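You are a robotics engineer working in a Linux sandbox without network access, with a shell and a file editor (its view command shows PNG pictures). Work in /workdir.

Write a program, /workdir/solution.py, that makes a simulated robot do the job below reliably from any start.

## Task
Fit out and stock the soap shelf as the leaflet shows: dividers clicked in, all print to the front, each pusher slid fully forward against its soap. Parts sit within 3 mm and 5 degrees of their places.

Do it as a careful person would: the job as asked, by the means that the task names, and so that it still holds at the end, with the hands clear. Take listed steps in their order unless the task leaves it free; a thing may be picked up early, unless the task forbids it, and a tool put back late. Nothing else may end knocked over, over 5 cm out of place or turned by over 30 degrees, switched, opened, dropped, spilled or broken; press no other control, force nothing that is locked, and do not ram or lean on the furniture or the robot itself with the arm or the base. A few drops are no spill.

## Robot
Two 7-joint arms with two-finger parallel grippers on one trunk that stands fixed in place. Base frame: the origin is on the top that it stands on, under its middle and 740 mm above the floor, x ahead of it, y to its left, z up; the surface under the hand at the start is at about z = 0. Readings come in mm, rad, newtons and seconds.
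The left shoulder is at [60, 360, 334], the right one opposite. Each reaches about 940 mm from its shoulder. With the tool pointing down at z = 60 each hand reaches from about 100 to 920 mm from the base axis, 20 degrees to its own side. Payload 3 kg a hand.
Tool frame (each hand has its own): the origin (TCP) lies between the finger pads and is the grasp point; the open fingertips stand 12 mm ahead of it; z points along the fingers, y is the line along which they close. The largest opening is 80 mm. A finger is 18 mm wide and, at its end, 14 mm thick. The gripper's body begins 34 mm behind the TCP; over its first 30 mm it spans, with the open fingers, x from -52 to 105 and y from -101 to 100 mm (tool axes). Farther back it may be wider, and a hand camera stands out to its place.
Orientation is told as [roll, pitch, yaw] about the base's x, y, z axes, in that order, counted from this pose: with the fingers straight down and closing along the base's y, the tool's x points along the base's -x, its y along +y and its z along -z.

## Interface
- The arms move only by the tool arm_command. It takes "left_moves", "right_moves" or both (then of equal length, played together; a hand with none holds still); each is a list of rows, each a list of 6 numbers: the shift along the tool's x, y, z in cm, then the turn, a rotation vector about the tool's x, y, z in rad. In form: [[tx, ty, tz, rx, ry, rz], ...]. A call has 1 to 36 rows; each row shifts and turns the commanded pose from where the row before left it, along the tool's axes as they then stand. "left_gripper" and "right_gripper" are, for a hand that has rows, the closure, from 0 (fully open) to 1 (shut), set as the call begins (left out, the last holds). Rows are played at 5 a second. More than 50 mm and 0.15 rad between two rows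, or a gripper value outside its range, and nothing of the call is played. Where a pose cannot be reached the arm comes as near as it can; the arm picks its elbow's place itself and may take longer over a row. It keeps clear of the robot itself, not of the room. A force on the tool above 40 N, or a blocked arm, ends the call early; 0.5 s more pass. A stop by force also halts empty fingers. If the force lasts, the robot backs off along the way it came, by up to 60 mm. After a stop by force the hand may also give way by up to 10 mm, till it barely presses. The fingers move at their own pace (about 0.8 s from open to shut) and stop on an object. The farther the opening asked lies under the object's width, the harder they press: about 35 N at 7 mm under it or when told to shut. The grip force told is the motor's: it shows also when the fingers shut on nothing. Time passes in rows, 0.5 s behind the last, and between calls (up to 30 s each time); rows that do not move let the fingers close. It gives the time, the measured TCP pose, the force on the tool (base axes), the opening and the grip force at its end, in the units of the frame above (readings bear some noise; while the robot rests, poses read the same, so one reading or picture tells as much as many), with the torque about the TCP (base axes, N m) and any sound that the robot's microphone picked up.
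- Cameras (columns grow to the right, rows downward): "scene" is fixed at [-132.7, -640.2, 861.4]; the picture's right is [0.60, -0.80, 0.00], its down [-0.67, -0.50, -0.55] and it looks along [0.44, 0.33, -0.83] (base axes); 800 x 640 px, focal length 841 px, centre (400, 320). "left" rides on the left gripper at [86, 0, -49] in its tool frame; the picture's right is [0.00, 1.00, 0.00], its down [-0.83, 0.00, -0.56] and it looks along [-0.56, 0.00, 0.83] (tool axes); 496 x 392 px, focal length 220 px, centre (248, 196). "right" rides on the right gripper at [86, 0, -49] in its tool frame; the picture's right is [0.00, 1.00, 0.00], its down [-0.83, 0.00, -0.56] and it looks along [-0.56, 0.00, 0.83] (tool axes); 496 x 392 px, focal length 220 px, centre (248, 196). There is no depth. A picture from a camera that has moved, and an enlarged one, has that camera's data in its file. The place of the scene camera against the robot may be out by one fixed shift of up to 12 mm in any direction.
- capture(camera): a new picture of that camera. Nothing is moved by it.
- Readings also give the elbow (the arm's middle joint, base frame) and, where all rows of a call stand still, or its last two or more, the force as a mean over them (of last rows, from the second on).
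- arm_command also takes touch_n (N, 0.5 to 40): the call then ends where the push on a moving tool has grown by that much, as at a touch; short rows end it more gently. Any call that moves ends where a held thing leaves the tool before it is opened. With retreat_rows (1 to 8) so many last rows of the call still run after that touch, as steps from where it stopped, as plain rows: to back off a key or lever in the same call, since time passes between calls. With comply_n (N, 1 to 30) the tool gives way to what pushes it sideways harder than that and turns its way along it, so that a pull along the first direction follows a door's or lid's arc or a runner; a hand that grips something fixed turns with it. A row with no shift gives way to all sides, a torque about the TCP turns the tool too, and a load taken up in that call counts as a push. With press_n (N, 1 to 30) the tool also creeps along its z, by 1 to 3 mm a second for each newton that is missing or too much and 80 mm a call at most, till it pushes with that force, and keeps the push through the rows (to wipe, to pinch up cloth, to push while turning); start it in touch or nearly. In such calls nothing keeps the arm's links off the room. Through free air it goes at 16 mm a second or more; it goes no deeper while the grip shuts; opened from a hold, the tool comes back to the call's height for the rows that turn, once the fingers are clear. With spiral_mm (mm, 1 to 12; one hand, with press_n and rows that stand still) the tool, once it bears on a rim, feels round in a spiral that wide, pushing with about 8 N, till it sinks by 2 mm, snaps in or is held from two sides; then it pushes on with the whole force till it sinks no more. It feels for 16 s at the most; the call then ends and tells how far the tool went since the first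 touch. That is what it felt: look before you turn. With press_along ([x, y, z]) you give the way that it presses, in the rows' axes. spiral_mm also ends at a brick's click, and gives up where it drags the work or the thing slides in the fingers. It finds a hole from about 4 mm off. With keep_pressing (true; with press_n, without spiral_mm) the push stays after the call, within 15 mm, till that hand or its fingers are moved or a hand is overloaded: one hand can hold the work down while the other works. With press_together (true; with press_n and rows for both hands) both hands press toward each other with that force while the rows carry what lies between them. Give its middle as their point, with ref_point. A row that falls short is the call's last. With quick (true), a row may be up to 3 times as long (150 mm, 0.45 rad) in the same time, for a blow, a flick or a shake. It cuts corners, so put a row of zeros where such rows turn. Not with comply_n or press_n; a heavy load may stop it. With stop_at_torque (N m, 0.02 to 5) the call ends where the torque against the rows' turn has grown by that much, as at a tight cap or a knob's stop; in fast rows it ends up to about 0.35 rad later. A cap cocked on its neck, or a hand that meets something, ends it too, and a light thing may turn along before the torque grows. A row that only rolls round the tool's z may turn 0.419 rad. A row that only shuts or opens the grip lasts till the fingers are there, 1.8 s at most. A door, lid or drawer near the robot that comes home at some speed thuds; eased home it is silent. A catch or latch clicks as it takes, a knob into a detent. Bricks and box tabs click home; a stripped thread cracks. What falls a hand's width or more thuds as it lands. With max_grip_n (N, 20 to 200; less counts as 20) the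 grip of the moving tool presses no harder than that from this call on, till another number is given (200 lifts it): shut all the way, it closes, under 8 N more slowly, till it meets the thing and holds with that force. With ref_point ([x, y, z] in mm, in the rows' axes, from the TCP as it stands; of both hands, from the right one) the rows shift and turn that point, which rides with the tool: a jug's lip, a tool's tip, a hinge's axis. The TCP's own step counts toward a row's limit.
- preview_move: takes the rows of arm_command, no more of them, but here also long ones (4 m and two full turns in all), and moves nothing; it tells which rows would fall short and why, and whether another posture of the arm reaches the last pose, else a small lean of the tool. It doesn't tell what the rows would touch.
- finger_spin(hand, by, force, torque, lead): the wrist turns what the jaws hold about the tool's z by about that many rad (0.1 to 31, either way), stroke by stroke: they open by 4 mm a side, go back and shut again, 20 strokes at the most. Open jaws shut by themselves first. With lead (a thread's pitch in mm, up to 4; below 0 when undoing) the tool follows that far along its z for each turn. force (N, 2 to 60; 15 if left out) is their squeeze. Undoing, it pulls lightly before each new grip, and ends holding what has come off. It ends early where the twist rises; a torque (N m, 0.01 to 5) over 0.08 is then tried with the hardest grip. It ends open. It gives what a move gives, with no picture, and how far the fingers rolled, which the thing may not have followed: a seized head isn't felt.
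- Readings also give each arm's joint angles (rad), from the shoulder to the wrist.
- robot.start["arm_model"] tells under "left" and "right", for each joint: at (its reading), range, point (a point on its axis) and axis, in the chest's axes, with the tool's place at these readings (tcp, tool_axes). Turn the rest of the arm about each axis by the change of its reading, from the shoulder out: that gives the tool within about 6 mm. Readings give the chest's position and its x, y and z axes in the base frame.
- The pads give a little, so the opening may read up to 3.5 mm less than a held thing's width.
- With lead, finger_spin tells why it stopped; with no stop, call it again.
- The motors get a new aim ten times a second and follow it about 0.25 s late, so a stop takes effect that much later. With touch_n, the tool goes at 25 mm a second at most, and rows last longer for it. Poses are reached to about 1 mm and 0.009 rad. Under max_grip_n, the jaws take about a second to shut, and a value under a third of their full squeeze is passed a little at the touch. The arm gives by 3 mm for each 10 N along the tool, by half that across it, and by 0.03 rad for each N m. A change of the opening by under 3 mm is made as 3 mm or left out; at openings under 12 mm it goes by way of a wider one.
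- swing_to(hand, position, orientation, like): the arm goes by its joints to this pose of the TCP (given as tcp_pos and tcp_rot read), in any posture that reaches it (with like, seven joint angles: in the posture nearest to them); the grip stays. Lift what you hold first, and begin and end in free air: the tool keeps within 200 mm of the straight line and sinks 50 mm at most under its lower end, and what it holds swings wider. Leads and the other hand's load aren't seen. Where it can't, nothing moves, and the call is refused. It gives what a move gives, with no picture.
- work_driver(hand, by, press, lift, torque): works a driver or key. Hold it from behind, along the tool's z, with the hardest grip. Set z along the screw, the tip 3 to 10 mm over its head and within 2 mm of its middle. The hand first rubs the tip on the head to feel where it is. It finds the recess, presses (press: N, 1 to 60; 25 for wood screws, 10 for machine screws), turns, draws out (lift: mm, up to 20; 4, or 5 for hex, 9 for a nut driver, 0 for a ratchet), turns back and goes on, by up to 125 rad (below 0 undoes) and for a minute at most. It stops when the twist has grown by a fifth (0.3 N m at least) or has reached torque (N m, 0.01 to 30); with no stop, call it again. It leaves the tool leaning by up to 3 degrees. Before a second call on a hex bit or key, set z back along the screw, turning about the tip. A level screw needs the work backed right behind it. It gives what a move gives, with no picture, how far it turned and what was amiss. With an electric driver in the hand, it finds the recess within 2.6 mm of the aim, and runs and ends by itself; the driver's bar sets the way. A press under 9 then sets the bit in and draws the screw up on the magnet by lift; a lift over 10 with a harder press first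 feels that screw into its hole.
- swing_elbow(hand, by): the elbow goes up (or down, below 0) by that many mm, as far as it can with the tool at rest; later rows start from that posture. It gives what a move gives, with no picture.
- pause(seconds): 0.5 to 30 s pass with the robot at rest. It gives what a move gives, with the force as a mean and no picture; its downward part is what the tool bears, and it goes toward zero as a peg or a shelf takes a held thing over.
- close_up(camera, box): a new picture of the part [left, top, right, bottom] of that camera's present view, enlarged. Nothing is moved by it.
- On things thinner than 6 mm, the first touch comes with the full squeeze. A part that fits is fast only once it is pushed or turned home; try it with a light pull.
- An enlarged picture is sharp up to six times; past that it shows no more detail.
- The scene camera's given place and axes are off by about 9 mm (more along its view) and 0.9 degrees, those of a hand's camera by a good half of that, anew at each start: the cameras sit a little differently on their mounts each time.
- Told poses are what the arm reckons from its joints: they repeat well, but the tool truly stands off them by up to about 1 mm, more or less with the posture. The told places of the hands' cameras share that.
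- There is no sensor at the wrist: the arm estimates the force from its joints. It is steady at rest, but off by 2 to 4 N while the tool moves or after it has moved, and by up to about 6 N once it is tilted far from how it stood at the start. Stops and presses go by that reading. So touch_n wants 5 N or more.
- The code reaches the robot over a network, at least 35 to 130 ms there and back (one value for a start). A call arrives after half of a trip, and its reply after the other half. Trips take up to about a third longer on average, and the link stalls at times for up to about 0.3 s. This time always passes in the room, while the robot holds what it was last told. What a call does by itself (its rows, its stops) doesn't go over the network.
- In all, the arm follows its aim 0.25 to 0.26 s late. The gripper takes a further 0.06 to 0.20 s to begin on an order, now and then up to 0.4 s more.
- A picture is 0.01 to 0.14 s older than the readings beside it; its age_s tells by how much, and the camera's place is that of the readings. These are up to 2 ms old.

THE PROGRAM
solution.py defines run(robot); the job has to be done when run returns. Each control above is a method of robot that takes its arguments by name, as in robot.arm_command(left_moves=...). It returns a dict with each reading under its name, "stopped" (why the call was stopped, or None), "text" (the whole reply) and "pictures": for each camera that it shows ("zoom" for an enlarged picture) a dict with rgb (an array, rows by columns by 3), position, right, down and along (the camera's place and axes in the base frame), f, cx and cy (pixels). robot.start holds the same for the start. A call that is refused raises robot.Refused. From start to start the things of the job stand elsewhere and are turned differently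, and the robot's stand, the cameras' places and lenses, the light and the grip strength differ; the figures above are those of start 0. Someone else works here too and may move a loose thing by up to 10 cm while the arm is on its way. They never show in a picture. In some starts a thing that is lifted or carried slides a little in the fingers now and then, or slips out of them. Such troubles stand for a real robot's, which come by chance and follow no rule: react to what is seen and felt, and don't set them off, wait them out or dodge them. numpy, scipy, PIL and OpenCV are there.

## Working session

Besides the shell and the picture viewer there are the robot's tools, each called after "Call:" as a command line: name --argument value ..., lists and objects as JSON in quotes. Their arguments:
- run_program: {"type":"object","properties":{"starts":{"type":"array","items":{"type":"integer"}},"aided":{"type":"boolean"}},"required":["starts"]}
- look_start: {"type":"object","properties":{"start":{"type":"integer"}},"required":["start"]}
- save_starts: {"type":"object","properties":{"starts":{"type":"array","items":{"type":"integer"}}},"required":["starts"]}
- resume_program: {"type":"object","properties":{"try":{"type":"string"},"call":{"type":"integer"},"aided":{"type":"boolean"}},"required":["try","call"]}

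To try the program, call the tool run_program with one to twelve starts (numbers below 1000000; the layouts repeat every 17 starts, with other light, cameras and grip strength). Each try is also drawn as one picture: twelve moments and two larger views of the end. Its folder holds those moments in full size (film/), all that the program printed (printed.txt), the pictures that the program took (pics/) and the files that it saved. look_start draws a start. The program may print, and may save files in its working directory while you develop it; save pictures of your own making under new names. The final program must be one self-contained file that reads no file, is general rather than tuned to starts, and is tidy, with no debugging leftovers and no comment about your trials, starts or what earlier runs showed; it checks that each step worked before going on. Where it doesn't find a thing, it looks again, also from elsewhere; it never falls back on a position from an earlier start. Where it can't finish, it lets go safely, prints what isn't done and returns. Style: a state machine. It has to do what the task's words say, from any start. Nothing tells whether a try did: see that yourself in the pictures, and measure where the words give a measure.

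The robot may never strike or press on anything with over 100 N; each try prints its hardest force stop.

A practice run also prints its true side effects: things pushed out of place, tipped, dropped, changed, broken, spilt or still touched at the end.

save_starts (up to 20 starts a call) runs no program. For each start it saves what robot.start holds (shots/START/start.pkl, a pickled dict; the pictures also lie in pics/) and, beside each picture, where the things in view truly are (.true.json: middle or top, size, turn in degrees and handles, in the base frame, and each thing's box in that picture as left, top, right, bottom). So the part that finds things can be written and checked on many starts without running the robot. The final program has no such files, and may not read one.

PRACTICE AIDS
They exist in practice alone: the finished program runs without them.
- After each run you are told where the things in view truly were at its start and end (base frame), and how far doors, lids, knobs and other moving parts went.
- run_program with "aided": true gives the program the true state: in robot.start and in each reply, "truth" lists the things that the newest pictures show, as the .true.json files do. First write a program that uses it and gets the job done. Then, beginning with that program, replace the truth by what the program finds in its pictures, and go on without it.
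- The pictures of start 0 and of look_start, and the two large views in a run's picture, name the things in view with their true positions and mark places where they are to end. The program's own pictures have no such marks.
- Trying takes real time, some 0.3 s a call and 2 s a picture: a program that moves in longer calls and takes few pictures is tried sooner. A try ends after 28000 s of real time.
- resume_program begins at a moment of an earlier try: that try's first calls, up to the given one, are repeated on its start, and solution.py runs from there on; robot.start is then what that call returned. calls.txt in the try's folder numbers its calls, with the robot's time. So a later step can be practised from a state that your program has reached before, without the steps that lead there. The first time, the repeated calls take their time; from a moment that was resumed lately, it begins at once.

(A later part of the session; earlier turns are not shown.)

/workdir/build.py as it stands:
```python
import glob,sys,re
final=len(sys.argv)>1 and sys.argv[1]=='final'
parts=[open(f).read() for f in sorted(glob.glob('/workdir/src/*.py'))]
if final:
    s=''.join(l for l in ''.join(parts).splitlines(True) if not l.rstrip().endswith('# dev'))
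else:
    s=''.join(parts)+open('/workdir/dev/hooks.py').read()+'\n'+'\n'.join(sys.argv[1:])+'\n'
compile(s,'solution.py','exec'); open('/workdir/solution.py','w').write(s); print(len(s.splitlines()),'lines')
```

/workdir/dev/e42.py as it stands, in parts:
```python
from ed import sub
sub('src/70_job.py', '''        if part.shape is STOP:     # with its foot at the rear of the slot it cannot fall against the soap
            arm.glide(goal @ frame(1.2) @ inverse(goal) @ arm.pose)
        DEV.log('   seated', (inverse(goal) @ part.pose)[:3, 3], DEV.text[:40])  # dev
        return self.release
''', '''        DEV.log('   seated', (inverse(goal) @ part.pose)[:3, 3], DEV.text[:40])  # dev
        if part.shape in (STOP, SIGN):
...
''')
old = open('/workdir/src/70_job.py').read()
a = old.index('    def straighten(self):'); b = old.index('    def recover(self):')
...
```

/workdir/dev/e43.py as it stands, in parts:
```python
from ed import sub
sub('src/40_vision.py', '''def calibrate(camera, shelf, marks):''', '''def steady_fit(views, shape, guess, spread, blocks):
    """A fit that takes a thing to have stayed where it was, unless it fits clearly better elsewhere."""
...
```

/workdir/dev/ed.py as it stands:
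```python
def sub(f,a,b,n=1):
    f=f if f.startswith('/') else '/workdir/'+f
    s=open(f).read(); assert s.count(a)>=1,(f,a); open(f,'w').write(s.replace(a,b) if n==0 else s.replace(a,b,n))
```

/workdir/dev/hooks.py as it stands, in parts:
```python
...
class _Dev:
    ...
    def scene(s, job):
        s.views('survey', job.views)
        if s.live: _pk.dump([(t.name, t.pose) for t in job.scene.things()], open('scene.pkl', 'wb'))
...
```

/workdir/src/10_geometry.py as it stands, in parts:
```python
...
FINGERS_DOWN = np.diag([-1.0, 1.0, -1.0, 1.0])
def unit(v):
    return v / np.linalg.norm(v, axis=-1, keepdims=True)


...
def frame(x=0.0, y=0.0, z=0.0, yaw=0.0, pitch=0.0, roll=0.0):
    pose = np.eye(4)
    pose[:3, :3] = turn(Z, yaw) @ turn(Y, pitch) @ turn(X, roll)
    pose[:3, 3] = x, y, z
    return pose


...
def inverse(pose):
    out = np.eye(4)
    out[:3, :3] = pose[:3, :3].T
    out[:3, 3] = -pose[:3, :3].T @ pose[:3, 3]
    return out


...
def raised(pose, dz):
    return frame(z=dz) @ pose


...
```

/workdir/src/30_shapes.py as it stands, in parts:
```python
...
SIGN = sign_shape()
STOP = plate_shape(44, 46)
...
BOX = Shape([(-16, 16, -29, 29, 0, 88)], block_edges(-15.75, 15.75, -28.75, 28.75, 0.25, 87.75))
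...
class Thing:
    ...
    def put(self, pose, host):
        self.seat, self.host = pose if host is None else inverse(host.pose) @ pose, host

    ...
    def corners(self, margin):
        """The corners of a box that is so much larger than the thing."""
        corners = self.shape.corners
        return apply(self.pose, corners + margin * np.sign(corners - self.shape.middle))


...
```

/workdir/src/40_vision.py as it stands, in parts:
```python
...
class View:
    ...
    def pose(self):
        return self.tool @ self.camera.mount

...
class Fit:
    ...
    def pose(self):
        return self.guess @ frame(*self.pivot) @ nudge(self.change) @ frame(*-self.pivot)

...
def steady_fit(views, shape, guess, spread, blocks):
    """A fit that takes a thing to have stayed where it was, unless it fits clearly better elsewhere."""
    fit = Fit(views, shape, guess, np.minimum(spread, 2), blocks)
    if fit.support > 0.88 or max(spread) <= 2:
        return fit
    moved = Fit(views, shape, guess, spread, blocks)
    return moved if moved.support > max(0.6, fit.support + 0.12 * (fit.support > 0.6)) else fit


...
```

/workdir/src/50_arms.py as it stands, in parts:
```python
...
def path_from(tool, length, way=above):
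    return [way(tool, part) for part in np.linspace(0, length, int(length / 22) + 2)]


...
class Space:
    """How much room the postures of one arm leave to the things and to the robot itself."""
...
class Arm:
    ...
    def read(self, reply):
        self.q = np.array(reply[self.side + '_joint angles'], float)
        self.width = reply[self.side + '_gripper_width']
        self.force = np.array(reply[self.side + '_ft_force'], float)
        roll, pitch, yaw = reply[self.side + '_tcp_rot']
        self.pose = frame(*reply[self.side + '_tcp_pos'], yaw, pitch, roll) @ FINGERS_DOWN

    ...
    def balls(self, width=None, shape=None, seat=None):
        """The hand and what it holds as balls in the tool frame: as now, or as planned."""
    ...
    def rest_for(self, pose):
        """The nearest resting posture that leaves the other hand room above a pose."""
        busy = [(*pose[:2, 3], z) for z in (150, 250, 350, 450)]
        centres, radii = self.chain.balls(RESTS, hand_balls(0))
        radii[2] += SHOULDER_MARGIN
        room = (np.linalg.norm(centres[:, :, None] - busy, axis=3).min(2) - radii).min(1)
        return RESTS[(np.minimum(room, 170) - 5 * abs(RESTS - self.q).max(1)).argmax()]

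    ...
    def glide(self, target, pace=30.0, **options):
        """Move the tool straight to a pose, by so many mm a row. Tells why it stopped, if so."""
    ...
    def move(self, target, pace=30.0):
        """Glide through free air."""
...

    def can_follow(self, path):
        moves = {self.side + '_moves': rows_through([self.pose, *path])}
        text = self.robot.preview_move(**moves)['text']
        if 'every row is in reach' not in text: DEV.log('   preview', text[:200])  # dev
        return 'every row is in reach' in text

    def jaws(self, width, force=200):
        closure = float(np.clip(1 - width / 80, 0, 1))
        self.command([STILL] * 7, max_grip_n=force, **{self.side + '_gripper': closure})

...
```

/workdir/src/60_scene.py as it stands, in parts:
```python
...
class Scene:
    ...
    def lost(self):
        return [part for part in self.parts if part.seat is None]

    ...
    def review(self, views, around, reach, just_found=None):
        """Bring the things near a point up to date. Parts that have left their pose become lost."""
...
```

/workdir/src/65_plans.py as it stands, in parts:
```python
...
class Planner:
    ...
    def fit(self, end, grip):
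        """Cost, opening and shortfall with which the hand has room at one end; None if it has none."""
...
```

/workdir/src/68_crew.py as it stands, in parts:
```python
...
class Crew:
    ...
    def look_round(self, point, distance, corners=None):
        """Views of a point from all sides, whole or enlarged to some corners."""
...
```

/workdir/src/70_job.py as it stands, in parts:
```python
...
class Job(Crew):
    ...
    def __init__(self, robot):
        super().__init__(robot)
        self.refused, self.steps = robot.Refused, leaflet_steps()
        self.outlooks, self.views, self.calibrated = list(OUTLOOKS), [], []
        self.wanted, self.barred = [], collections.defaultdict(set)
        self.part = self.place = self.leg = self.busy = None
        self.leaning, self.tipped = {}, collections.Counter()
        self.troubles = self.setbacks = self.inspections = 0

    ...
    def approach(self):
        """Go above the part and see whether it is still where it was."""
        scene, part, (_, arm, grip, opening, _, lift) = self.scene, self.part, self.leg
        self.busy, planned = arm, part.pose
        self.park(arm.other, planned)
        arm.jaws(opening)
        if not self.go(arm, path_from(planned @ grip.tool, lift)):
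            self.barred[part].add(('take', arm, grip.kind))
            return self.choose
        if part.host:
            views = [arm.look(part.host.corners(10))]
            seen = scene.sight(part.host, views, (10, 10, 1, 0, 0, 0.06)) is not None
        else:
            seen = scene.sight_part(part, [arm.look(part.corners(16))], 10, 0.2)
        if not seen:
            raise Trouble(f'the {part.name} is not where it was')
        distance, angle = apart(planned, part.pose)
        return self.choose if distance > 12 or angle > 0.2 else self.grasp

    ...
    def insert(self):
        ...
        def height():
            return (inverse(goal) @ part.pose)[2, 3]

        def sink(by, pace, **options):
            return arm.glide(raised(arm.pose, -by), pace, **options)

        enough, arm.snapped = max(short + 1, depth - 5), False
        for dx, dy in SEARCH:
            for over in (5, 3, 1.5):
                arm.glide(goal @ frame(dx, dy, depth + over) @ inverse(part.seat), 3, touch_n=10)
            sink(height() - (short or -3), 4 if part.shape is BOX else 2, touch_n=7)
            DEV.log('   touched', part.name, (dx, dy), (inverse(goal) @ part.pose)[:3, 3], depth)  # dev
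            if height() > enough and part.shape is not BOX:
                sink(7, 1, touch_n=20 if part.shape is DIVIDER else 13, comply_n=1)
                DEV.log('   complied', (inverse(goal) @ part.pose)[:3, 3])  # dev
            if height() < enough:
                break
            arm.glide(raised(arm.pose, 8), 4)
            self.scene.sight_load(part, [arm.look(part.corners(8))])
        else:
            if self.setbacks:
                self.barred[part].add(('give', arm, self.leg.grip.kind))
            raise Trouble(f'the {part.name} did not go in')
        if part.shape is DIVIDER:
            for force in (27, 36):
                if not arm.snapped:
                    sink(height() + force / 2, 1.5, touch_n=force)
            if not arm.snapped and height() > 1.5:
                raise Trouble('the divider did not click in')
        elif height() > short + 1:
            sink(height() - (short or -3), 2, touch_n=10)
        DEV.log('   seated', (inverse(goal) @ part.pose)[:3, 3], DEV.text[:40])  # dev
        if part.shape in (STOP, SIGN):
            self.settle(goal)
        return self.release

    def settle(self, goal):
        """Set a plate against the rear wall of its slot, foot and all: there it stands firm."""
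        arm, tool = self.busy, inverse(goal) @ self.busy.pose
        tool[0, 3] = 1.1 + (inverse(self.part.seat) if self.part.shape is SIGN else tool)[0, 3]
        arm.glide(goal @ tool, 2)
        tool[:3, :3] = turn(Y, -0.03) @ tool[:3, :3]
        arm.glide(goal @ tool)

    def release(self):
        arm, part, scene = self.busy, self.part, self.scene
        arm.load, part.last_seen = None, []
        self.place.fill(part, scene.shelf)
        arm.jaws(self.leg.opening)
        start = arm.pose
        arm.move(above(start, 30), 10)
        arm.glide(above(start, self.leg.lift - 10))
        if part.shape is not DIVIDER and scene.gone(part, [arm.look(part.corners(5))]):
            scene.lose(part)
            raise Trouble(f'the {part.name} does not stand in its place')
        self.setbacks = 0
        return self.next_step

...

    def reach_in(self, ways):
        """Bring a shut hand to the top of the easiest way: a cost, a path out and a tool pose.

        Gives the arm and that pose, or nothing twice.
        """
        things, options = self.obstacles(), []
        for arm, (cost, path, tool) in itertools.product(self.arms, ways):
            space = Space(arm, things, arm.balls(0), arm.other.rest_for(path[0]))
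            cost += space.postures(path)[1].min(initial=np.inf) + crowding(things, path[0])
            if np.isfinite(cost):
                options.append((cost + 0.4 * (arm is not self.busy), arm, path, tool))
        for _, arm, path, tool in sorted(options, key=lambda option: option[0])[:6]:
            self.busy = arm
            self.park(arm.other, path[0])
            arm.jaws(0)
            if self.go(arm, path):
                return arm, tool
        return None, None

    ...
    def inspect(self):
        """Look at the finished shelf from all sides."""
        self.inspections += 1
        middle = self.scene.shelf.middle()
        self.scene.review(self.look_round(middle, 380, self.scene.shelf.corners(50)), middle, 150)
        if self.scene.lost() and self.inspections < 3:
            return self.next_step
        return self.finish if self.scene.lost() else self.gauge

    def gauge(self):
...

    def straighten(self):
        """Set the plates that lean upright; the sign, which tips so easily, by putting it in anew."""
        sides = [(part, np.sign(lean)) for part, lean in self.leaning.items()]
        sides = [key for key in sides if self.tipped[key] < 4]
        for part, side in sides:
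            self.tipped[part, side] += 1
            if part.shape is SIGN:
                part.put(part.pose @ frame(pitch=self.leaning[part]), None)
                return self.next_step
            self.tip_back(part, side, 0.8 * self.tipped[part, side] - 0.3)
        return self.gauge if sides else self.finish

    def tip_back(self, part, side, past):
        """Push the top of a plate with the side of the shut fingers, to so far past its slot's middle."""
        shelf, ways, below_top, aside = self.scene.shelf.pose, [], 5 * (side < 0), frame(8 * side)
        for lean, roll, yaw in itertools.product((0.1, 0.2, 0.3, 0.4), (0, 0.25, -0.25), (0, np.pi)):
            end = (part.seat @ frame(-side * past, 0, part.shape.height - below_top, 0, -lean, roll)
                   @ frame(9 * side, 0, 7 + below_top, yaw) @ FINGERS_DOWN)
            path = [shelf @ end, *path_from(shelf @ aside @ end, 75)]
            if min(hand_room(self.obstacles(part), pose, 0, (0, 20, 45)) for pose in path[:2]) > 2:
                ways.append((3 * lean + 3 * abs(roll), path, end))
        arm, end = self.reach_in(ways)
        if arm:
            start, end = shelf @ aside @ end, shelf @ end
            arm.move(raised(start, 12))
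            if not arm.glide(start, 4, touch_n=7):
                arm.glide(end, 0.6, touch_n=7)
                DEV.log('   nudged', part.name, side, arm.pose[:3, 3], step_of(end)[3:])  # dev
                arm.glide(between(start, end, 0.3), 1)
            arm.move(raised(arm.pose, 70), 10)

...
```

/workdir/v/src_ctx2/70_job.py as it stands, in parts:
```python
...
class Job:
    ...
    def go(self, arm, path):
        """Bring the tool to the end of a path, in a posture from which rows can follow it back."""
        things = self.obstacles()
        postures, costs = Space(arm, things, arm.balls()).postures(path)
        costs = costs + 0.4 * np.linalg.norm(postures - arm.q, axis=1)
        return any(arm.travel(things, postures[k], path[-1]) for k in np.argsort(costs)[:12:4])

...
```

```bash
cd /workdir && grep 'shelf sup\|^== \(insert\|gauge\|inspect\)' runs/035_start16/log.txt | cut -c1-100; cat dev/show.py | head -20
```

```text
== gauge  call 835 t=0 real=0
   fit 198 shelf sup 0.76 n 238 d [-1.   -0.65  0.2 ] [-0.2  0.1  2.9]
   fit 200 shelf sup 0.91 n 527 d [ 0.74  0.93 -0.61] [ 0.3 -0.3  0.2]
== insert  call 867 t=1194 real=20
   fit 209 shelf sup 0.80 n 160 d [-0.13  0.23 -0.51] [-0.1 -0.2 -0.8]
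   fit 211 shelf sup 0.98 n 238 d [-0.34 -0.35 -0.07] [ 0.6  0.9 -0.6]
== inspect  call 927 t=1256 real=65
   fit 213 shelf sup 0.86 n 1806 d [ 0.47 -0.17 -0.88] [ 0.  -0.  -0.8]
== gauge  call 943 t=1278 real=76
   fit 227 shelf sup 0.91 n 238 d [-1.   -0.65 -0.28] [0.1 0.2 1.5]
   fit 229 shelf sup 0.89 n 526 d [ 0.74  0.77 -0.56] [ 0.5 -0.3  0.1]
== insert  call 975 t=1314 real=92
   fit 238 shelf sup 0.78 n 161 d [ 0.28  0.06 -0.46] [-0.2 -0.1  1.1]
   fit 240 shelf sup 0.97 n 236 d [-0.56  0.28 -0.26] [ 0.7  0.9 -1.1]
== inspect  call 1056 t=1398 real=142
   fit 242 shelf sup 0.86 n 1805 d [ 0.66 -0.5  -0.92] [ 0.  -0.  -1.5]
== gauge  call 1072 t=1420 real=151
   fit 256 shelf sup 0.81 n 236 d [-0.77 -0.63  0.6 ] [-0.1 -0.1  1.6]
   fit 258 shelf sup 0.92 n 526 d [ 0.68  1.09 -0.67] [ 0.3 -0.4  0. ]
== insert  call 1103 t=1454 real=167
   fit 267 shelf sup 0.90 n 160 d [4.25 1.23 0.01] [ 0. -0. 12.]
   fit 270 shelf sup 0.69 n 238 d [-0.75 -1.23  0.21] [ 0.3 -0.  -4.9]
== inspect  call 1174 t=1541 real=226
   fit 272 shelf sup 0.79 n 1804 d [-3.62 -0.45 -1.04] [ 0.  -0.  -6.7]
from off import *
run=sys.argv[1]; cols=int(sys.argv[2]); w=int(sys.argv[3]); ims=[]
for a in sys.argv[4:]:
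    k,_,j=a.partition(':'); ds=[load(run,int(x)) for x in k.split('+')]; d=ds[0]
    for i,v in enumerate(d['views']):
        if j=='' or str(i) in j: ims.append(draw(v,[(e['saved'],e['pose']) for e in ds],2 if w>500 else 1,d['blocks'] if len(ds)==1 else (),os.path.basename(d['file'])))
mont(ims,'/workdir/v/a.png',cols,w)
```

```bash
cd /workdir/dev && python3 show.py 035_start16 2 640 267 238 270 256
```

```text
(no output)
```

View /workdir/v/a.png

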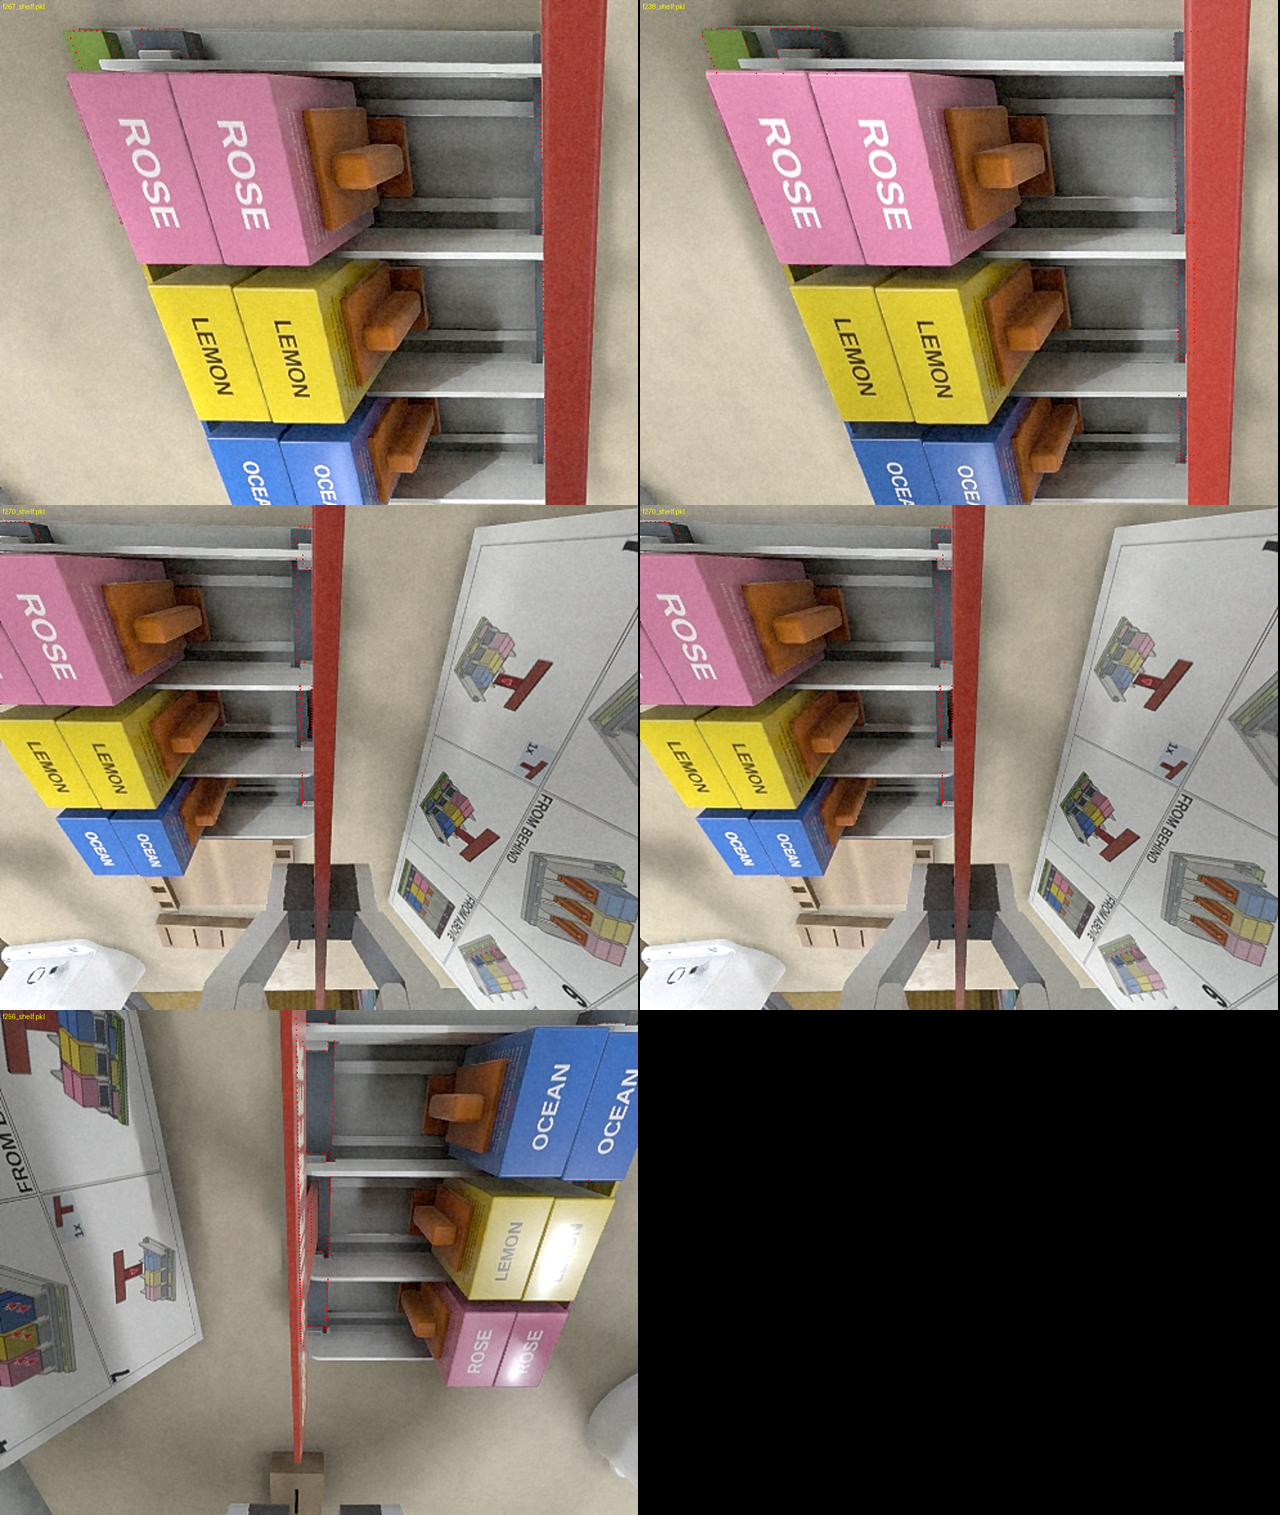

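```bash
cd /workdir && cat > dev/e44.py <<'EOF'
from ed import sub
sub('src/40_vision.py', '''    return moved if moved.support > max(0.6, fit.support + 0.12 * (fit.support > 0.6)) else fit
''', '''    margin = 0.05 + 40 / max(fit.visible, 1) if fit.support > 0.6 else 0
    return moved if moved.support > fit.support + margin else fit
''')
s = open('/workdir/src/70_job.py').read()
a = s.index("        if part.shape in (STOP, SIGN):\n            self.settle(goal)"); b = s.index('    def release(self):')
s = s[:a] + '''        if part.shape is STOP:     # with its foot at the rear of the slot it cannot fall against the soap
            arm.glide(goal @ frame(1.2) @ inverse(goal) @ arm.pose)
        return self.release

''' + s[b:]
open('/workdir/src/70_job.py','w').write(s)
sub('src/70_job.py', "sink(height() - (short or -3), 4 if part.shape is BOX else 2, touch_n=7)", "sink(height() - (short or -6), 4 if part.shape is BOX else 2, touch_n=7)")
sub('src/70_job.py', '''            if height() < enough:
                break
            arm.glide(raised(arm.pose, 8), 4)
''', '''            if -4 < height() < enough:
                break
            arm.glide(raised(arm.pose, max(8, depth + 5 - height())), 4)
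''')
sub('src/70_job.py', '''    def reach_in(self, ways):
        """Bring a shut hand to the top of the easiest way: a cost, a path out and a tool pose.
''', '''    def reach_in(self, ways, opening=0):
        """Bring a hand to the top of the easiest way: each is a cost, a path out and a tool pose.
''')
sub('src/70_job.py', "space = Space(arm, things, arm.balls(0), arm.other.rest_for(path[0]))", "space = Space(arm, things, arm.balls(opening), arm.other.rest_for(path[0]))")
sub('src/70_job.py', '''            arm.jaws(0)
            if self.go(arm, path):
                return arm, tool''', '''            arm.jaws(opening)
            if self.go(arm, path):
                return arm, tool''')
sub('src/70_job.py', '''        """Set the plates that lean upright; the sign, which tips so easily, by putting it in anew."""
''', '''        """Set the plates that lean upright, reaching a little farther each time."""
''')
sub('src/70_job.py', '''            if part.shape is SIGN:
                part.put(part.pose @ frame(pitch=self.leaning[part]), None)
                return self.next_step
            self.tip_back(part, side, 0.8 * self.tipped[part, side] - 0.3)
        return self.gauge if sides else self.finish
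''', '''            farther = 0.8 * (self.tipped[part, side] - 1)
            if part.shape is SIGN:
                self.rock(part, 1.5 - side * farther)
            else:
                self.tip_back(part, side, 0.5 + farther)
        return self.gauge if sides else self.finish

    def rock(self, sign, rest):
        """Tip the sign forward between open fingers, which sets its foot against the slot's rear wall,
        and then back until its top is so far behind the slot's middle."""
        tools = [frame(0, 0, SIGN.height, yaw) @ FINGERS_DOWN for yaw in (np.pi / 2, -np.pi / 2)]
        arm, tool = self.reach_in([(0, path_from(sign.pose @ tool, 75), tool) for tool in tools], 34)
        if arm:
            arm.move(raised(sign.pose @ tool, 20))
            if not arm.glide(sign.pose @ tool, 4, touch_n=7):
                slack = (arm.width - 3) / 2
                for top in (-9 - slack, slack - 2, slack + rest, 0):
                    arm.glide(sign.pose @ frame(top) @ tool, 0.6 if top > slack else 2, touch_n=7)
            arm.move(raised(arm.pose, 70), 10)
''')
sub('src/70_job.py', '''        self.inspections += 1
        middle = self.scene.shelf.middle()
        self.scene.review(self.look_round(middle, 380, self.scene.shelf.corners(50)), middle, 150)
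        if self.scene.lost() and self.inspections < 3:
            return self.next_step
        return self.finish if self.scene.lost() else self.gauge
''', '''        middle, self.leaning = self.scene.shelf.middle(), {}
        self.scene.review(self.look_round(middle, 380, self.scene.shelf.corners(50)), middle, 150)
        if not self.scene.lost():
            return self.gauge
        self.inspections += 1
        return self.next_step if self.inspections < 5 else self.finish
''')
EOF
cd dev && python3 e44.py && cd .. && python3 build.py "DEV.opts=dict(resume='/workdir/runs/030_start16/s0835_finish.pkl',state='gauge',set=dict(leaning={},tipped=collections.Counter()))"
```

```text
2665 lines
```

Call:
resume_program --try "030_start16" --call 828 --aided true

```text
start 16: the program ran to its end; ended at 1475 s after 242 calls; force stops 0; side effects: none; picture: runs/036_start16/film.png
truly, at the start (base frame, mm): front stop middle [338.0, -241.0, 27.0], turned -96.0 degrees; rose soap ticket middle [259.0, -233.0, 21.0], turned -96.0 degrees; rose soap box middle [307.0, 528.0, 44.0], turned -30.0 degrees; rose soap box middle [122.0, 154.0, 44.0], turned 170.0 degrees; front stop middle [378.0, -245.0, 27.0], turned -96.0 degrees; lemon soap ticket middle [298.0, -237.0, 21.0], turned -96.0 degrees; lemon soap box middle [271.0, 427.0, 44.0], turned 128.0 degrees; lemon soap box middle [232.0, 316.0, 44.0], turned 32.0 degrees; front stop middle [418.0, -249.0, 27.0], turned -96.0 degrees; ocean soap ticket middle [219.0, -229.0, 21.0], turned -96.0 degrees; ocean soap box middle [404.0, 317.0, 44.0], turned -131.0 degrees; ocean soap box middle [530.0, 450.0, 44.0], turned -24.0 degrees; offer sign middle [449.0, 474.0, 82.0], turned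 -92.0 degrees; divider middle [318.0, -38.0, 30.0], turned -90.0 degrees; divider middle [318.0, -74.0, 30.0], turned -90.0 degrees; divider middle [318.0, -110.0, 30.0], turned -90.0 degrees
truly, at the end (base frame, mm): front stop middle [272.0, 151.0, 35.0], turned -90.0 degrees; rose soap ticket middle [234.0, 217.0, 29.0], turned -90.0 degrees; rose soap box middle [293.0, 217.0, 60.0], turned -90.0 degrees; rose soap box middle [325.0, 217.0, 60.0], turned -90.0 degrees; front stop middle [271.0, 217.0, 35.0], turned -90.0 degrees; lemon soap ticket middle [231.0, 150.0, 28.0], turned -90.0 degrees; lemon soap box middle [325.0, 151.0, 60.0], turned -90.0 degrees; lemon soap box middle [293.0, 152.0, 60.0], turned -90.0 degrees; front stop middle [272.0, 84.0, 35.0], turned -90.0 degrees; ocean soap ticket middle [233.0, 84.0, 29.0], turned -90.0 degrees; ocean soap box middle [325.0, 84.0, 60.0], turned -90.0 degrees; ocean soap box middle [293.0, 86.0, 60.0], turned -90.0 degrees; offer sign middle [433.0, 151.0, 90.0], turned -90.0 degrees; divider middle [349.0, 118.0, 38.0], turned -90.0 degrees; divider middle [349.0, 184.0, 38.0], turned -90.0 degrees; divider middle [349.0, 52.0, 38.0], turned -90.0 degrees
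Not done: lemon ticket (it leans)
```

```bash
cd /workdir && grep 'LEAN\|nudged\|TROUBLE\|VERDICT\|w 3[0-9]' runs/036_start16/log.txt | grep -v 'LEAN front' | cut -c1-130 | head -50
```

```text
   LEAN sign -3.8 true 4
   LEAN ocean ticket 7.0 true 8
   LEAN rose ticket 3.6 true 4
   LEAN lemon ticket 6.9 true 8
    glide l [432.3 151.5 187. ] err [ 0.2 -0.  -0.2] [ 2.  0. -0.] F [-1.  1. -1.] w 34.0  
    glide l [432.3 151.5 167. ] err [ 0.1  0.1 -0.9] [-5.  4.  8.] F [-1. -1.  0.] w 34.0 {'touch_n': 7} 
    glide l [407.8 151.4 167. ] err [0.2 0.1 0.2] [ 1.  0. -1.] F [ 1. -1. -1.] w 34.0 {'touch_n': 7} 
    glide l [445.8 151.6 167. ] err [-0.5 -0.3  0.8] [ 1.  0. -1.] F [-1. -1. -2.] w 34.0 {'touch_n': 7} 
    glide l [449.3 151.6 167. ] err [ 0.1 -0.1 -0.3] [ 1.  0. -1.] F [-1. -2. -0.] w 34.0 {'touch_n': 7} 
    glide l [432.3 151.5 167. ] err [ 0.1 -0.5 -0.1] [ 1.  0. -1.] F [ 1.  0. -1.] w 34.0 {'touch_n': 7} 
    glide l [432.4 151.  236.9] err [-0.3  0.9  0. ] [-3. -7.  0.] F [ 0. -1. -2.] w 34.0  
   nudged ocean ticket 1.0 [240.3  84.   52. ] [-3.14 -0.01 -0.16]
   nudged lemon ticket 1.0 [240.2 151.3  51.9] [-3.14 -0.01 -0.16]
   LEAN sign 1.1 true 1
   LEAN ocean ticket -5.7 true 5
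   LEAN rose ticket 2.5 true 4
   LEAN lemon ticket -4.8 true 4
   nudged ocean ticket -1.0 [222.5  84.5  51.2] [ 0.01  3.04 -0.  ]
   nudged lemon ticket -1.0 [224.  150.5  50.6] [ 0.01  3.04 -0.  ]
   LEAN sign 1.3 true 1
   LEAN ocean ticket -0.7 true 0
   LEAN rose ticket 2.4 true 4
   LEAN lemon ticket 5.2 true 7
   nudged lemon ticket 1.0 [240.  150.5  53. ] [ 3.14 -0.01  0.16]
   LEAN sign 1.2 true 1
   LEAN ocean ticket -0.2 true 0
   LEAN rose ticket 2.9 true 4
   LEAN lemon ticket -5.2 true 5
   nudged lemon ticket -1.0 [224.2 150.6  50.9] [ 0.01  3.04 -0.  ]
   LEAN sign 1.3 true 1
   LEAN ocean ticket 0.0 true 0
   LEAN rose ticket 3.0 true 4
   LEAN lemon ticket 6.2 true 7
   nudged lemon ticket 1.0 [239.6 150.7  52.3] [ 3.14 -0.01  0.16]
   LEAN sign 1.3 true 1
   LEAN ocean ticket -0.7 true 0
   LEAN rose ticket 2.3 true 4
   LEAN lemon ticket -7.3 true 7
   nudged lemon ticket -1.0 [225.4 150.8  51.3] [ 0.01  3.04 -0.  ]
   LEAN sign 1.4 true 1
   LEAN ocean ticket 0.0 true 0
   LEAN rose ticket 2.9 true 4
   LEAN lemon ticket 6.7 true 8
   nudged lemon ticket 1.0 [238.5 150.8  51.9] [ 3.14 -0.01  0.16]
   LEAN sign 1.6 true 2
   LEAN ocean ticket -0.7 true 0
   LEAN rose ticket 2.3 true 4
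   LEAN lemon ticket -8.2 true 8
    glide r [432.5 149.9 187. ] err [-0.2 -0.1 -0.1] [ 0.  2. -2.] F [ 0. -0.  0.] w 34.0  
    glide r [432.5 149.9 167. ] err [-0.4 -0.2  0.1] [ 0.  2. -2.] F [ 0. -1.  2.] w 34.0 {'touch_n': 7} 
```

```bash
cd /workdir && grep -B1 'nudged' runs/036_start16/log.txt | grep glide | cut -c1-110; grep 'shelf sup' runs/036_start16/log.txt | cut -c1-90 | head -8; grep -B1 'nudged' runs/033_start16/log.txt | grep glide | cut -c1-110
```

```text
    glide r [241.3  84.4  52.9] err [-1.  -0.4 -0.9] [-2. -2. -4.] F [-0. -1.  1.] w 0.0 {'touch_n': 7} 
    glide r [240.9 150.4  52.9] err [-0.7  0.9 -1. ] [ 0. -3. -2.] F [-0. -0.  2.] w 0.0 {'touch_n': 7} 
    glide r [222.9  84.7  51. ] err [-0.4 -0.2  0.2] [-2.  6. -4.] F [-2.  0.  1.] w 0.0 {'touch_n': 7} 
    glide r [223.2 150.7  51. ] err [ 0.8 -0.2 -0.4] [ 2.  2. -4.] F [-2. -1.  1.] w 0.0 {'touch_n': 7} 
    glide r [240.  150.4  52.9] err [-0.   0.1  0.1] [-3. -6. -0.] F [ 0. -1.  2.] w 0.0 {'touch_n': 7} 
    glide r [224.5 150.4  51. ] err [-0.3  0.2 -0.1] [ 7. -3.  1.] F [-1.  0.  1.] w 0.0 {'touch_n': 7} 
    glide r [239.5 150.2  52.9] err [ 0.1  0.5 -0.6] [-0. -0. -0.] F [-0. -1. -0.] w 0.0 {'touch_n': 7} 
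    glide r [225.2 150.2  51. ] err [0.2 0.6 0.3] [ 2. -3. -0.] F [-4. -0.  2.] w 0.0 {'touch_n': 7} 
    glide r [238.7 150.5  52.9] err [-0.2  0.3 -1. ] [ 5.  6. -1.] F [ 1. -0.  2.] w 0.0 {'touch_n': 7} 
   fit 198 shelf sup 0.76 n 238 d [-1.   -0.65  0.2 ] [-0.2  0.1  2.9]
   fit 200 shelf sup 0.93 n 526 d [ 0.63  0.85 -0.54] [ 0.4 -0.2 -0. ]
   fit 207 shelf sup 0.92 n 250 d [-0.01 -0.03 -0.02] [-0.3  0.4 -8.9]
   fit 209 shelf sup 0.95 n 479 d [-0.31 -0.87  0.1 ] [-0.5 -0.3 -1.2]
   fit 216 shelf sup 0.89 n 251 d [0.14 1.14 0.15] [-0.4  0.4  0.8]
   fit 218 shelf sup 0.91 n 486 d [ 0.08 -1.27 -0.08] [-0.5 -0.7 -0.4]
   fit 225 shelf sup 0.82 n 249 d [0.17 0.98 0.07] [-0.4  0.3  2. ]
   fit 227 shelf sup 0.93 n 486 d [ 0.07 -1.02  0.07] [-0.7 -0.7 -1.7]
    glide r [242.7  84.3  53. ] err [ 0.6  1.4 -0.3] [-4. -3.  3.] F [ 0. -0.  0.] w 0.0 {'touch_n': 7} 
    glide r [242.4 216.3  53. ] err [ 0.2  0.3 -0.1] [-1.  2.  3.] F [ 1. -0.  1.] w 0.0 {'touch_n': 7} 
    glide r [242.5 150.3  53. ] err [ 0.3  0.2 -0.4] [-0.  4. -4.] F [1. 0. 2.] w 0.0 {'touch_n': 7} 
    glide r [242.5  83.6  53. ] err [ 0.7 -0.5  0. ] [ 4.  2. -3.] F [ 1. -1.  1.] w 0.0 {'touch_n': 7} 
    glide r [221.4 215.9  49.7] err [-0.8  0.5 -0.4] [-2.  3.  8.] F [-2. -1.  2.] w 0.0 {'touch_n': 7} 
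    glide r [243.   83.4  53. ] err [ 0.4  0.4 -0.7] [ 4. -1.  2.] F [-1. -1.  2.] w 0.0 {'touch_n': 7} 
    glide r [221.4 215.9  49.5] err [-0.8 -0.9 -0.4] [-0.  4. -1.] F [-2. -2.  1.] w 0.0 {'touch_n': 7} 
    glide r [221.6 216.1  50.1] err [-1.2  0.   0.6] [ 5. -3. -1.] F [ 0. -1.  1.] w 0.0 {'touch_n': 7} 
```

```bash
cd /workdir && cat > dev/e45.py <<'EOF'
from ed import sub
s = open('/workdir/src/70_job.py').read()
a = s.index("    def straighten(self):"); b = s.index('    def rock(self, sign, rest):')
s = s[:a] + '''    def straighten(self):
        """Set the plates that lean upright, the sign last. Each try learns from those before it."""
        parts = [part for part in self.leaning if len(self.leans[part]) < 8]
        for part in [part for part in parts if part.shape is not SIGN] or parts:
            sides, side = self.leans[part], np.sign(self.leaning[part])
            sides.append(side)
            if part.shape is SIGN:
                self.rock(part, 1.2 - 0.7 * sum(sides[1:]))
            else:
                outcomes = [after for before, after in zip(sides, sides[1:]) if before == side]
                self.tip_back(part, side, 0.5 + 0.6 * side * sum(outcomes))
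        return self.gauge if parts else self.finish

''' + s[b:]
open('/workdir/src/70_job.py','w').write(s)
sub('src/70_job.py', 'self.leaning, self.tipped = {}, collections.Counter()', 'self.leaning, self.leans = {}, collections.defaultdict(list)')
sub('src/70_job.py', '''                for top in (-9 - slack, slack - 2, slack + rest, 0):
                    arm.glide(sign.pose @ frame(top) @ tool, 0.6 if top > slack else 2, touch_n=7)
''', '''                for top in (-9 - slack, slack - 3):
                    arm.glide(sign.pose @ frame(top) @ tool, 2, touch_n=7)
                arm.ease(sign.pose @ frame(slack + rest) @ tool)
                arm.glide(sign.pose @ tool, 3)
''')
sub('src/70_job.py', '''                arm.glide(end, 0.6, touch_n=7)
''', '''                arm.ease(end)
''')
sub('src/50_arms.py', '''    def can_follow(self, path):''', '''    def ease(self, target):
        """Creep up to a pose, so as to stop neither short of it nor beyond."""
        way = unit(target[:3, 3] - self.pose[:3, 3])
        aim = frame(*-0.4 * way) @ target
        for _ in range(6):
            if self.glide(aim, 0.6, touch_n=7) or (self.pose[:3, 3] - aim[:3, 3]) @ way > -0.1:
                break

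    def can_follow(self, path):''')
EOF
cd dev && python3 e45.py && cd .. && python3 build.py "DEV.opts=dict(resume='/workdir/runs/030_start16/s0835_finish.pkl',state='gauge',set=dict(leaning={},leans=collections.defaultdict(list)))"
```

```text
2675 lines
```

Call:
resume_program --try "030_start16" --call 828 --aided true

```text
start 16: the program ran to its end; ended at 1415 s after 208 calls; force stops 0; side effects: none; picture: runs/037_start16/film.png
truly, at the start (base frame, mm): front stop middle [338.0, -241.0, 27.0], turned -96.0 degrees; rose soap ticket middle [259.0, -233.0, 21.0], turned -96.0 degrees; rose soap box middle [307.0, 528.0, 44.0], turned -30.0 degrees; rose soap box middle [122.0, 154.0, 44.0], turned 170.0 degrees; front stop middle [378.0, -245.0, 27.0], turned -96.0 degrees; lemon soap ticket middle [298.0, -237.0, 21.0], turned -96.0 degrees; lemon soap box middle [271.0, 427.0, 44.0], turned 128.0 degrees; lemon soap box middle [232.0, 316.0, 44.0], turned 32.0 degrees; front stop middle [418.0, -249.0, 27.0], turned -96.0 degrees; ocean soap ticket middle [219.0, -229.0, 21.0], turned -96.0 degrees; ocean soap box middle [404.0, 317.0, 44.0], turned -131.0 degrees; ocean soap box middle [530.0, 450.0, 44.0], turned -24.0 degrees; offer sign middle [449.0, 474.0, 82.0], turned -92.0 degrees; divider middle [318.0, -38.0, 30.0], turned -90.0 degrees; divider middle [318.0, -74.0, 30.0], turned -90.0 degrees; divider middle [318.0, -110.0, 30.0], turned -90.0 degrees
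truly, at the end (base frame, mm): front stop middle [272.0, 151.0, 35.0], turned -90.0 degrees; rose soap ticket middle [232.0, 217.0, 29.0], turned -90.0 degrees; rose soap box middle [293.0, 217.0, 60.0], turned -90.0 degrees; rose soap box middle [325.0, 217.0, 60.0], turned -90.0 degrees; front stop middle [271.0, 217.0, 35.0], turned -90.0 degrees; lemon soap ticket middle [233.0, 150.0, 29.0], turned -90.0 degrees; lemon soap box middle [325.0, 151.0, 60.0], turned -90.0 degrees; lemon soap box middle [293.0, 152.0, 60.0], turned -90.0 degrees; front stop middle [272.0, 84.0, 35.0], turned -90.0 degrees; ocean soap ticket middle [233.0, 84.0, 29.0], turned -90.0 degrees; ocean soap box middle [325.0, 84.0, 60.0], turned -90.0 degrees; ocean soap box middle [293.0, 86.0, 60.0], turned -90.0 degrees; offer sign middle [433.0, 151.0, 90.0], turned -90.0 degrees; divider middle [349.0, 118.0, 38.0], turned -90.0 degrees; divider middle [349.0, 184.0, 38.0], turned -90.0 degrees; divider middle [349.0, 52.0, 38.0], turned -90.0 degrees
The shelf is fitted out and stocked.
```

```bash
cd /workdir && grep 'LEAN\|nudged\|TROUBLE\|VERDICT' runs/037_start16/log.txt | grep -v 'LEAN front' | cut -c1-100 | head -50; cd dev; cat t9.py | head -40
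```

```text
   LEAN sign -3.7 true 4
   LEAN ocean ticket 7.2 true 8
   LEAN rose ticket 3.9 true 4
   LEAN lemon ticket 7.3 true 8
   nudged ocean ticket 1.0 [241.6  84.1  53.7] [-3.14 -0.01 -0.16]
   nudged rose ticket 1.0 [240.7 216.5  52.7] [-3.14 -0.01 -0.16]
   nudged lemon ticket 1.0 [241.3 150.2  53. ] [-3.14 -0.01 -0.16]
   LEAN sign -3.8 true 4
   LEAN ocean ticket -0.9 true 0
   LEAN rose ticket -4.3 true 4
   LEAN lemon ticket -4.9 true 5
   nudged rose ticket -1.0 [222.4 216.6  50. ] [ 3.13 -0.    0.31]
   nudged lemon ticket -1.0 [223.4 150.1  51.9] [ 0.    3.04 -0.  ]
   LEAN sign -3.9 true 4
   LEAN ocean ticket -2.0 true 0
   LEAN rose ticket 3.9 true 5
   LEAN lemon ticket 3.5 true 5
   nudged rose ticket 1.0 [242.  216.3  52.4] [ 3.14 -0.    0.16]
   LEAN sign -3.6 true 4
   LEAN ocean ticket -1.0 true 0
   LEAN rose ticket -0.7 true 0
   LEAN lemon ticket 4.5 true 5
   nudged lemon ticket 1.0 [241.6 151.1  52.4] [ 3.14 -0.    0.16]
   LEAN sign -3.9 true 4
   LEAN ocean ticket -1.6 true 0
   LEAN rose ticket -1.4 true 0
   LEAN lemon ticket -3.9 true 2
   nudged lemon ticket -1.0 [223.4 150.4  50.9] [ 0.    3.04 -0.  ]
   LEAN sign -3.8 true 4
   LEAN ocean ticket -0.8 true 0
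   LEAN rose ticket -0.8 true 0
   LEAN lemon ticket 5.2 true 6
   nudged lemon ticket 1.0 [242.3 150.4  52.6] [ 3.14 -0.01  0.16]
   LEAN sign -3.9 true 4
   LEAN ocean ticket -0.3 true 0
   LEAN rose ticket -0.2 true 0
   LEAN lemon ticket -0.3 true 0
   LEAN sign 0.8 true 1
   LEAN ocean ticket -1.8 true 0
   LEAN rose ticket -1.7 true 0
   LEAN lemon ticket -1.9 true 0
VERDICT ['divider ?']
from fake import *
DEV.quiet=True
def setup(lay):
    job=Job(Fake(lay)); sc=job.scene; T=LAY[str(lay)]['things']
    P=lambda t: frame(*t['centre'][:2],0,np.radians(t['yaw']+90))
    c=np.array([(350,-150),(350,-50),(350,-150),(350,-150),(300,-200),(350,150),(300,-200),(350,-150),(350,-50),(350,150),(350,50),(350,-50),(350,-150),(350,50),(350,50),(350,0),(350,150)][lay])
    sc.shelf.seat=frame(*c)
    L=[(562,-123,1.7),(544,-42,.7),(500,-202,5),(526,-276,0),(502,-177,-2.6),(506,39,0),(465,-329,-1.5),(515,-306,1.7),(548,-47,-1),(506,92,-3),(558,61,-1.5),(528,-116,0),(517,-227,-10),(492,-97,-3),(545,-41,-.6),(507,-89,-5),(544,58,2.3)][lay]
    sc.leaflet.seat=frame(L[0],L[1],0,np.radians(L[2]))@LEAFLET_SEAT
    sc.stand.seat=P([t for t in T if 'sign' in t['name']][0])
    d=max([t for t in T if t['name']=='divider'],key=lambda t:t['centre'][1]); sc.rack.seat=P(d)@frame(y=-54)
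    sc.holder.seat=P([t for t in T if t['name']=='ocean soap ticket'][0])@frame(100)
    for f in FLAVOURS:
        for b,t in zip([b for b in sc.boxes if b.flavour==f],[t for t in T if t['name']==f+' soap box']): b.seat=P(t)
    for p,f in zip([p for p in sc.parts if p.shape is TICKET],('ocean','rose','lemon')): p.flavour=f; p.name=f+' ticket'
    for a in job.arms: a.glide(raised(a.pose,400-a.pose[2,3]))
    for arm in sorted(job.arms, key=lambda a: -a.outward * a.pose[1, 3]): job.park(arm)
    job.unseen=[]; job.outlooks=None
    return job
def blind(job):
    """perfect senses"""
    sc=job.scene
    for a in job.arms:
        a.look=lambda *x,**k: None
    sc.sight=lambda h,*a: h.pose; sc.sight_part=lambda *a: True; sc.pose_of=lambda p,*a: p.pose
    sc.sight_load=lambda *a,**k: None; sc.pose_in_air=lambda p,g,*a: g
    def close_on(arm,grip,pose,old=job.close_on):
        arm.robot.stop_at=grip.width; r=old(arm,grip,pose); arm.robot.stop_at=0; return r
    job.close_on=close_on
def one(job,out):
    """one part, from choose to release"""
    sc=job.scene; st=job.choose; trail=[]; t0=time.time()
    try:
        for n in range(40):
            if st==job.insert: break
            nx=st()
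            if nx==job.grasp or nx==job.hand_over or nx==job.insert: trail.append('%s %s %.1f%s%s'%(job.leg.arm.side[0],job.leg.grip.label,job.leg.cost,' s%d'%job.leg.short if job.leg.short else '',' low%d'%job.leg.lift if 0<job.leg.lift<100 else ''))
            elif (st,nx) in ((job.approach,job.choose),(job.carry,job.hold),(job.hand_over,job.hold)) and not (st==job.hand_over and job.busy is job.leg.arm): trail.append('NOWAY '+st.__name__)
            st=nx
        arm=job.busy; arm.load=None; job.place.fill(job.part,sc.shelf); job.part.last_seen=[]; arm.jaws(job.leg.opening)
```

```bash
cd /workdir/dev && python3 - <<'EOF'
from ed import sub
sub('src/70_job.py', 'self.tip_back(part, side, 0.5 + 0.6 * side * sum(outcomes))', 'self.tip_back(part, side, 0.6 * side * sum(outcomes))')
EOF
sed -n 40,80p t9.py; export OMP_NUM_THREADS=1 OPENBLAS_NUM_THREADS=1; (timeout 550 python3 t9.py 4 6 0 2 3 7 12 1 8 > /tmp/t9a.txt 2>&1 &) ; timeout 550 python3 t9.py 5 9 16 10 13 14 15 11 > /tmp/t9b.txt 2>&1; sleep 20; cat /tmp/t9a.txt /tmp/t9b.txt | grep -i 'layout\|ticket\|noway\|fail\|error' | cut -c1-170 | head -80
```

```text
        arm=job.busy; arm.load=None; job.place.fill(job.part,sc.shelf); job.part.last_seen=[]; arm.jaws(job.leg.opening)
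        if len(trail)>2 or job.leg.grip.cost+job.leg.cost>6 or 'low' in str(trail) or time.time()-t0>15: out.append('%s: %s %.0fs'%(job.part.name,trail,time.time()-t0))
        return True
    except (Trouble,Stuck) as e:
        pl=job.wanted[0]; p=next(p for p in sc.parts if pl.takes(p) and p.host is not sc.shelf); out.append('FAIL %s %s %s %.0fs'%(e,trail,None if p.seat is None else p.pose[:2,3],time.time()-t0)); pl.fill(p,sc.shelf)
        for a in job.arms: a.load=None
        if os.environ.get('TB'): import traceback; traceback.print_exc(); pickle.dump([a.q for a in job.arms],open('/tmp/q.pkl','wb')); print([a.q for a in job.arms],[a.pose[:3,3] for a in job.arms]); sys.exit()
        for b in sc.lost(): b.seat=b.last_seen[-1]; b.last_seen=[]
        job.back_off()
        return False
def pushed(job):
    sc=job.scene
    for pl in job.wanted: pl.fill(next(p for p in sc.pushers if pl.takes(p)),sc.shelf)
    for b in sc.boxes: b.seat[0,3]=LANE_FRONT + (16 if b.seat[0, 3] < -30 else 48)
if __name__=='__main__':
  for lay in map(int,sys.argv[1:]):
    job=setup(lay); blind(job); t0=time.time(); out=[]
    while True:
        st=job.next_step()
        if st==job.inspect: break
        if st==job.push: pushed(job); continue
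        one(job,out)
    print(lay,'%.0fs hops %d'%(time.time()-t0,job.arms[0].robot.hops),'\n    '.join(['']+out),flush=True)
    rose ticket: ['r Z/Y o9 l-10 a0 3.3 low62', 'r Z/Y o9 l-10 a0 3.2'] 17s
    ocean ticket: ['r Z/x o9 l-26 a0 1.8', 'l Y/Z o13 l0 a0 0.0', 'r y/x o13 l0 a8 0.0', 'l Z/y o5 l0 a0 9.2 s6 low61', 'l Z/y o5 l0 a0 9.2 s6 low61'] 21s
    lemon ticket: ['r Z/y o5 l0 a6 3.6', 'r Z/y o5 l0 a6 11.6 s6 low31'] 13s
    ocean soap: ['NOWAY approach', 'l Z/X o17 l-12 a0 4.4 low50', 'l Z/X o17 l-12 a0 2.3'] 12s
    rose ticket: ['r Z/Y o13 l-10 a0 4.2 low62', 'r Z/Y o13 l-10 a0 3.0'] 18s
    ocean ticket: ['r Z/x o9 l-17 a0 0.9', 'l Y/Z o13 l0 a0 0.0', 'r y/x o13 l0 a8 0.0', 'l Z/y o5 l0 a0 9.3 s6 low61', 'l Z/y o5 l0 a0 9.3 s6 low61'] 20s
    lemon ticket: ['r Z/y o5 l0 a6 2.9', 'NOWAY carry', 'l z/Y o13 l0 a0 0.0', 'r Z/Y o5 l-10 a0 13.9 s6 low61', 'r Z/Y o5 l-10 a0 13.9 s6 low61'] 21s
    lemon ticket: ['r Z/y o5 l0 a0 0.9', 'r Z/y o5 l0 a0 5.4 s6'] 7s
    ocean ticket: ['r Z/y o9 l10 a0 2.7 low62', 'r Z/y o9 l10 a0 3.7'] 8s
    lemon ticket: ['r Z/y o5 l0 a0 2.2', 'r Z/y o5 l0 a0 5.4 s6'] 8s
    ocean ticket: ['l Z/y o5 l0 a0 10.2 low32', 'l Z/y o5 l0 a0 3.2 s6'] 8s
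    lemon ticket: ['l Z/y o5 l0 a0 0.0', 'l Z/y o5 l0 a0 5.4 s6'] 8s
    front stop: ['NOWAY approach', 'r Z/X o21 l0 a-11 0.0', 'r Z/X o21 l0 a-11 0.6'] 1s
    ocean ticket: ['r Z/y o9 l5 a6 7.8 low32', 'r Z/y o9 l5 a6 3.6 s3'] 8s
```

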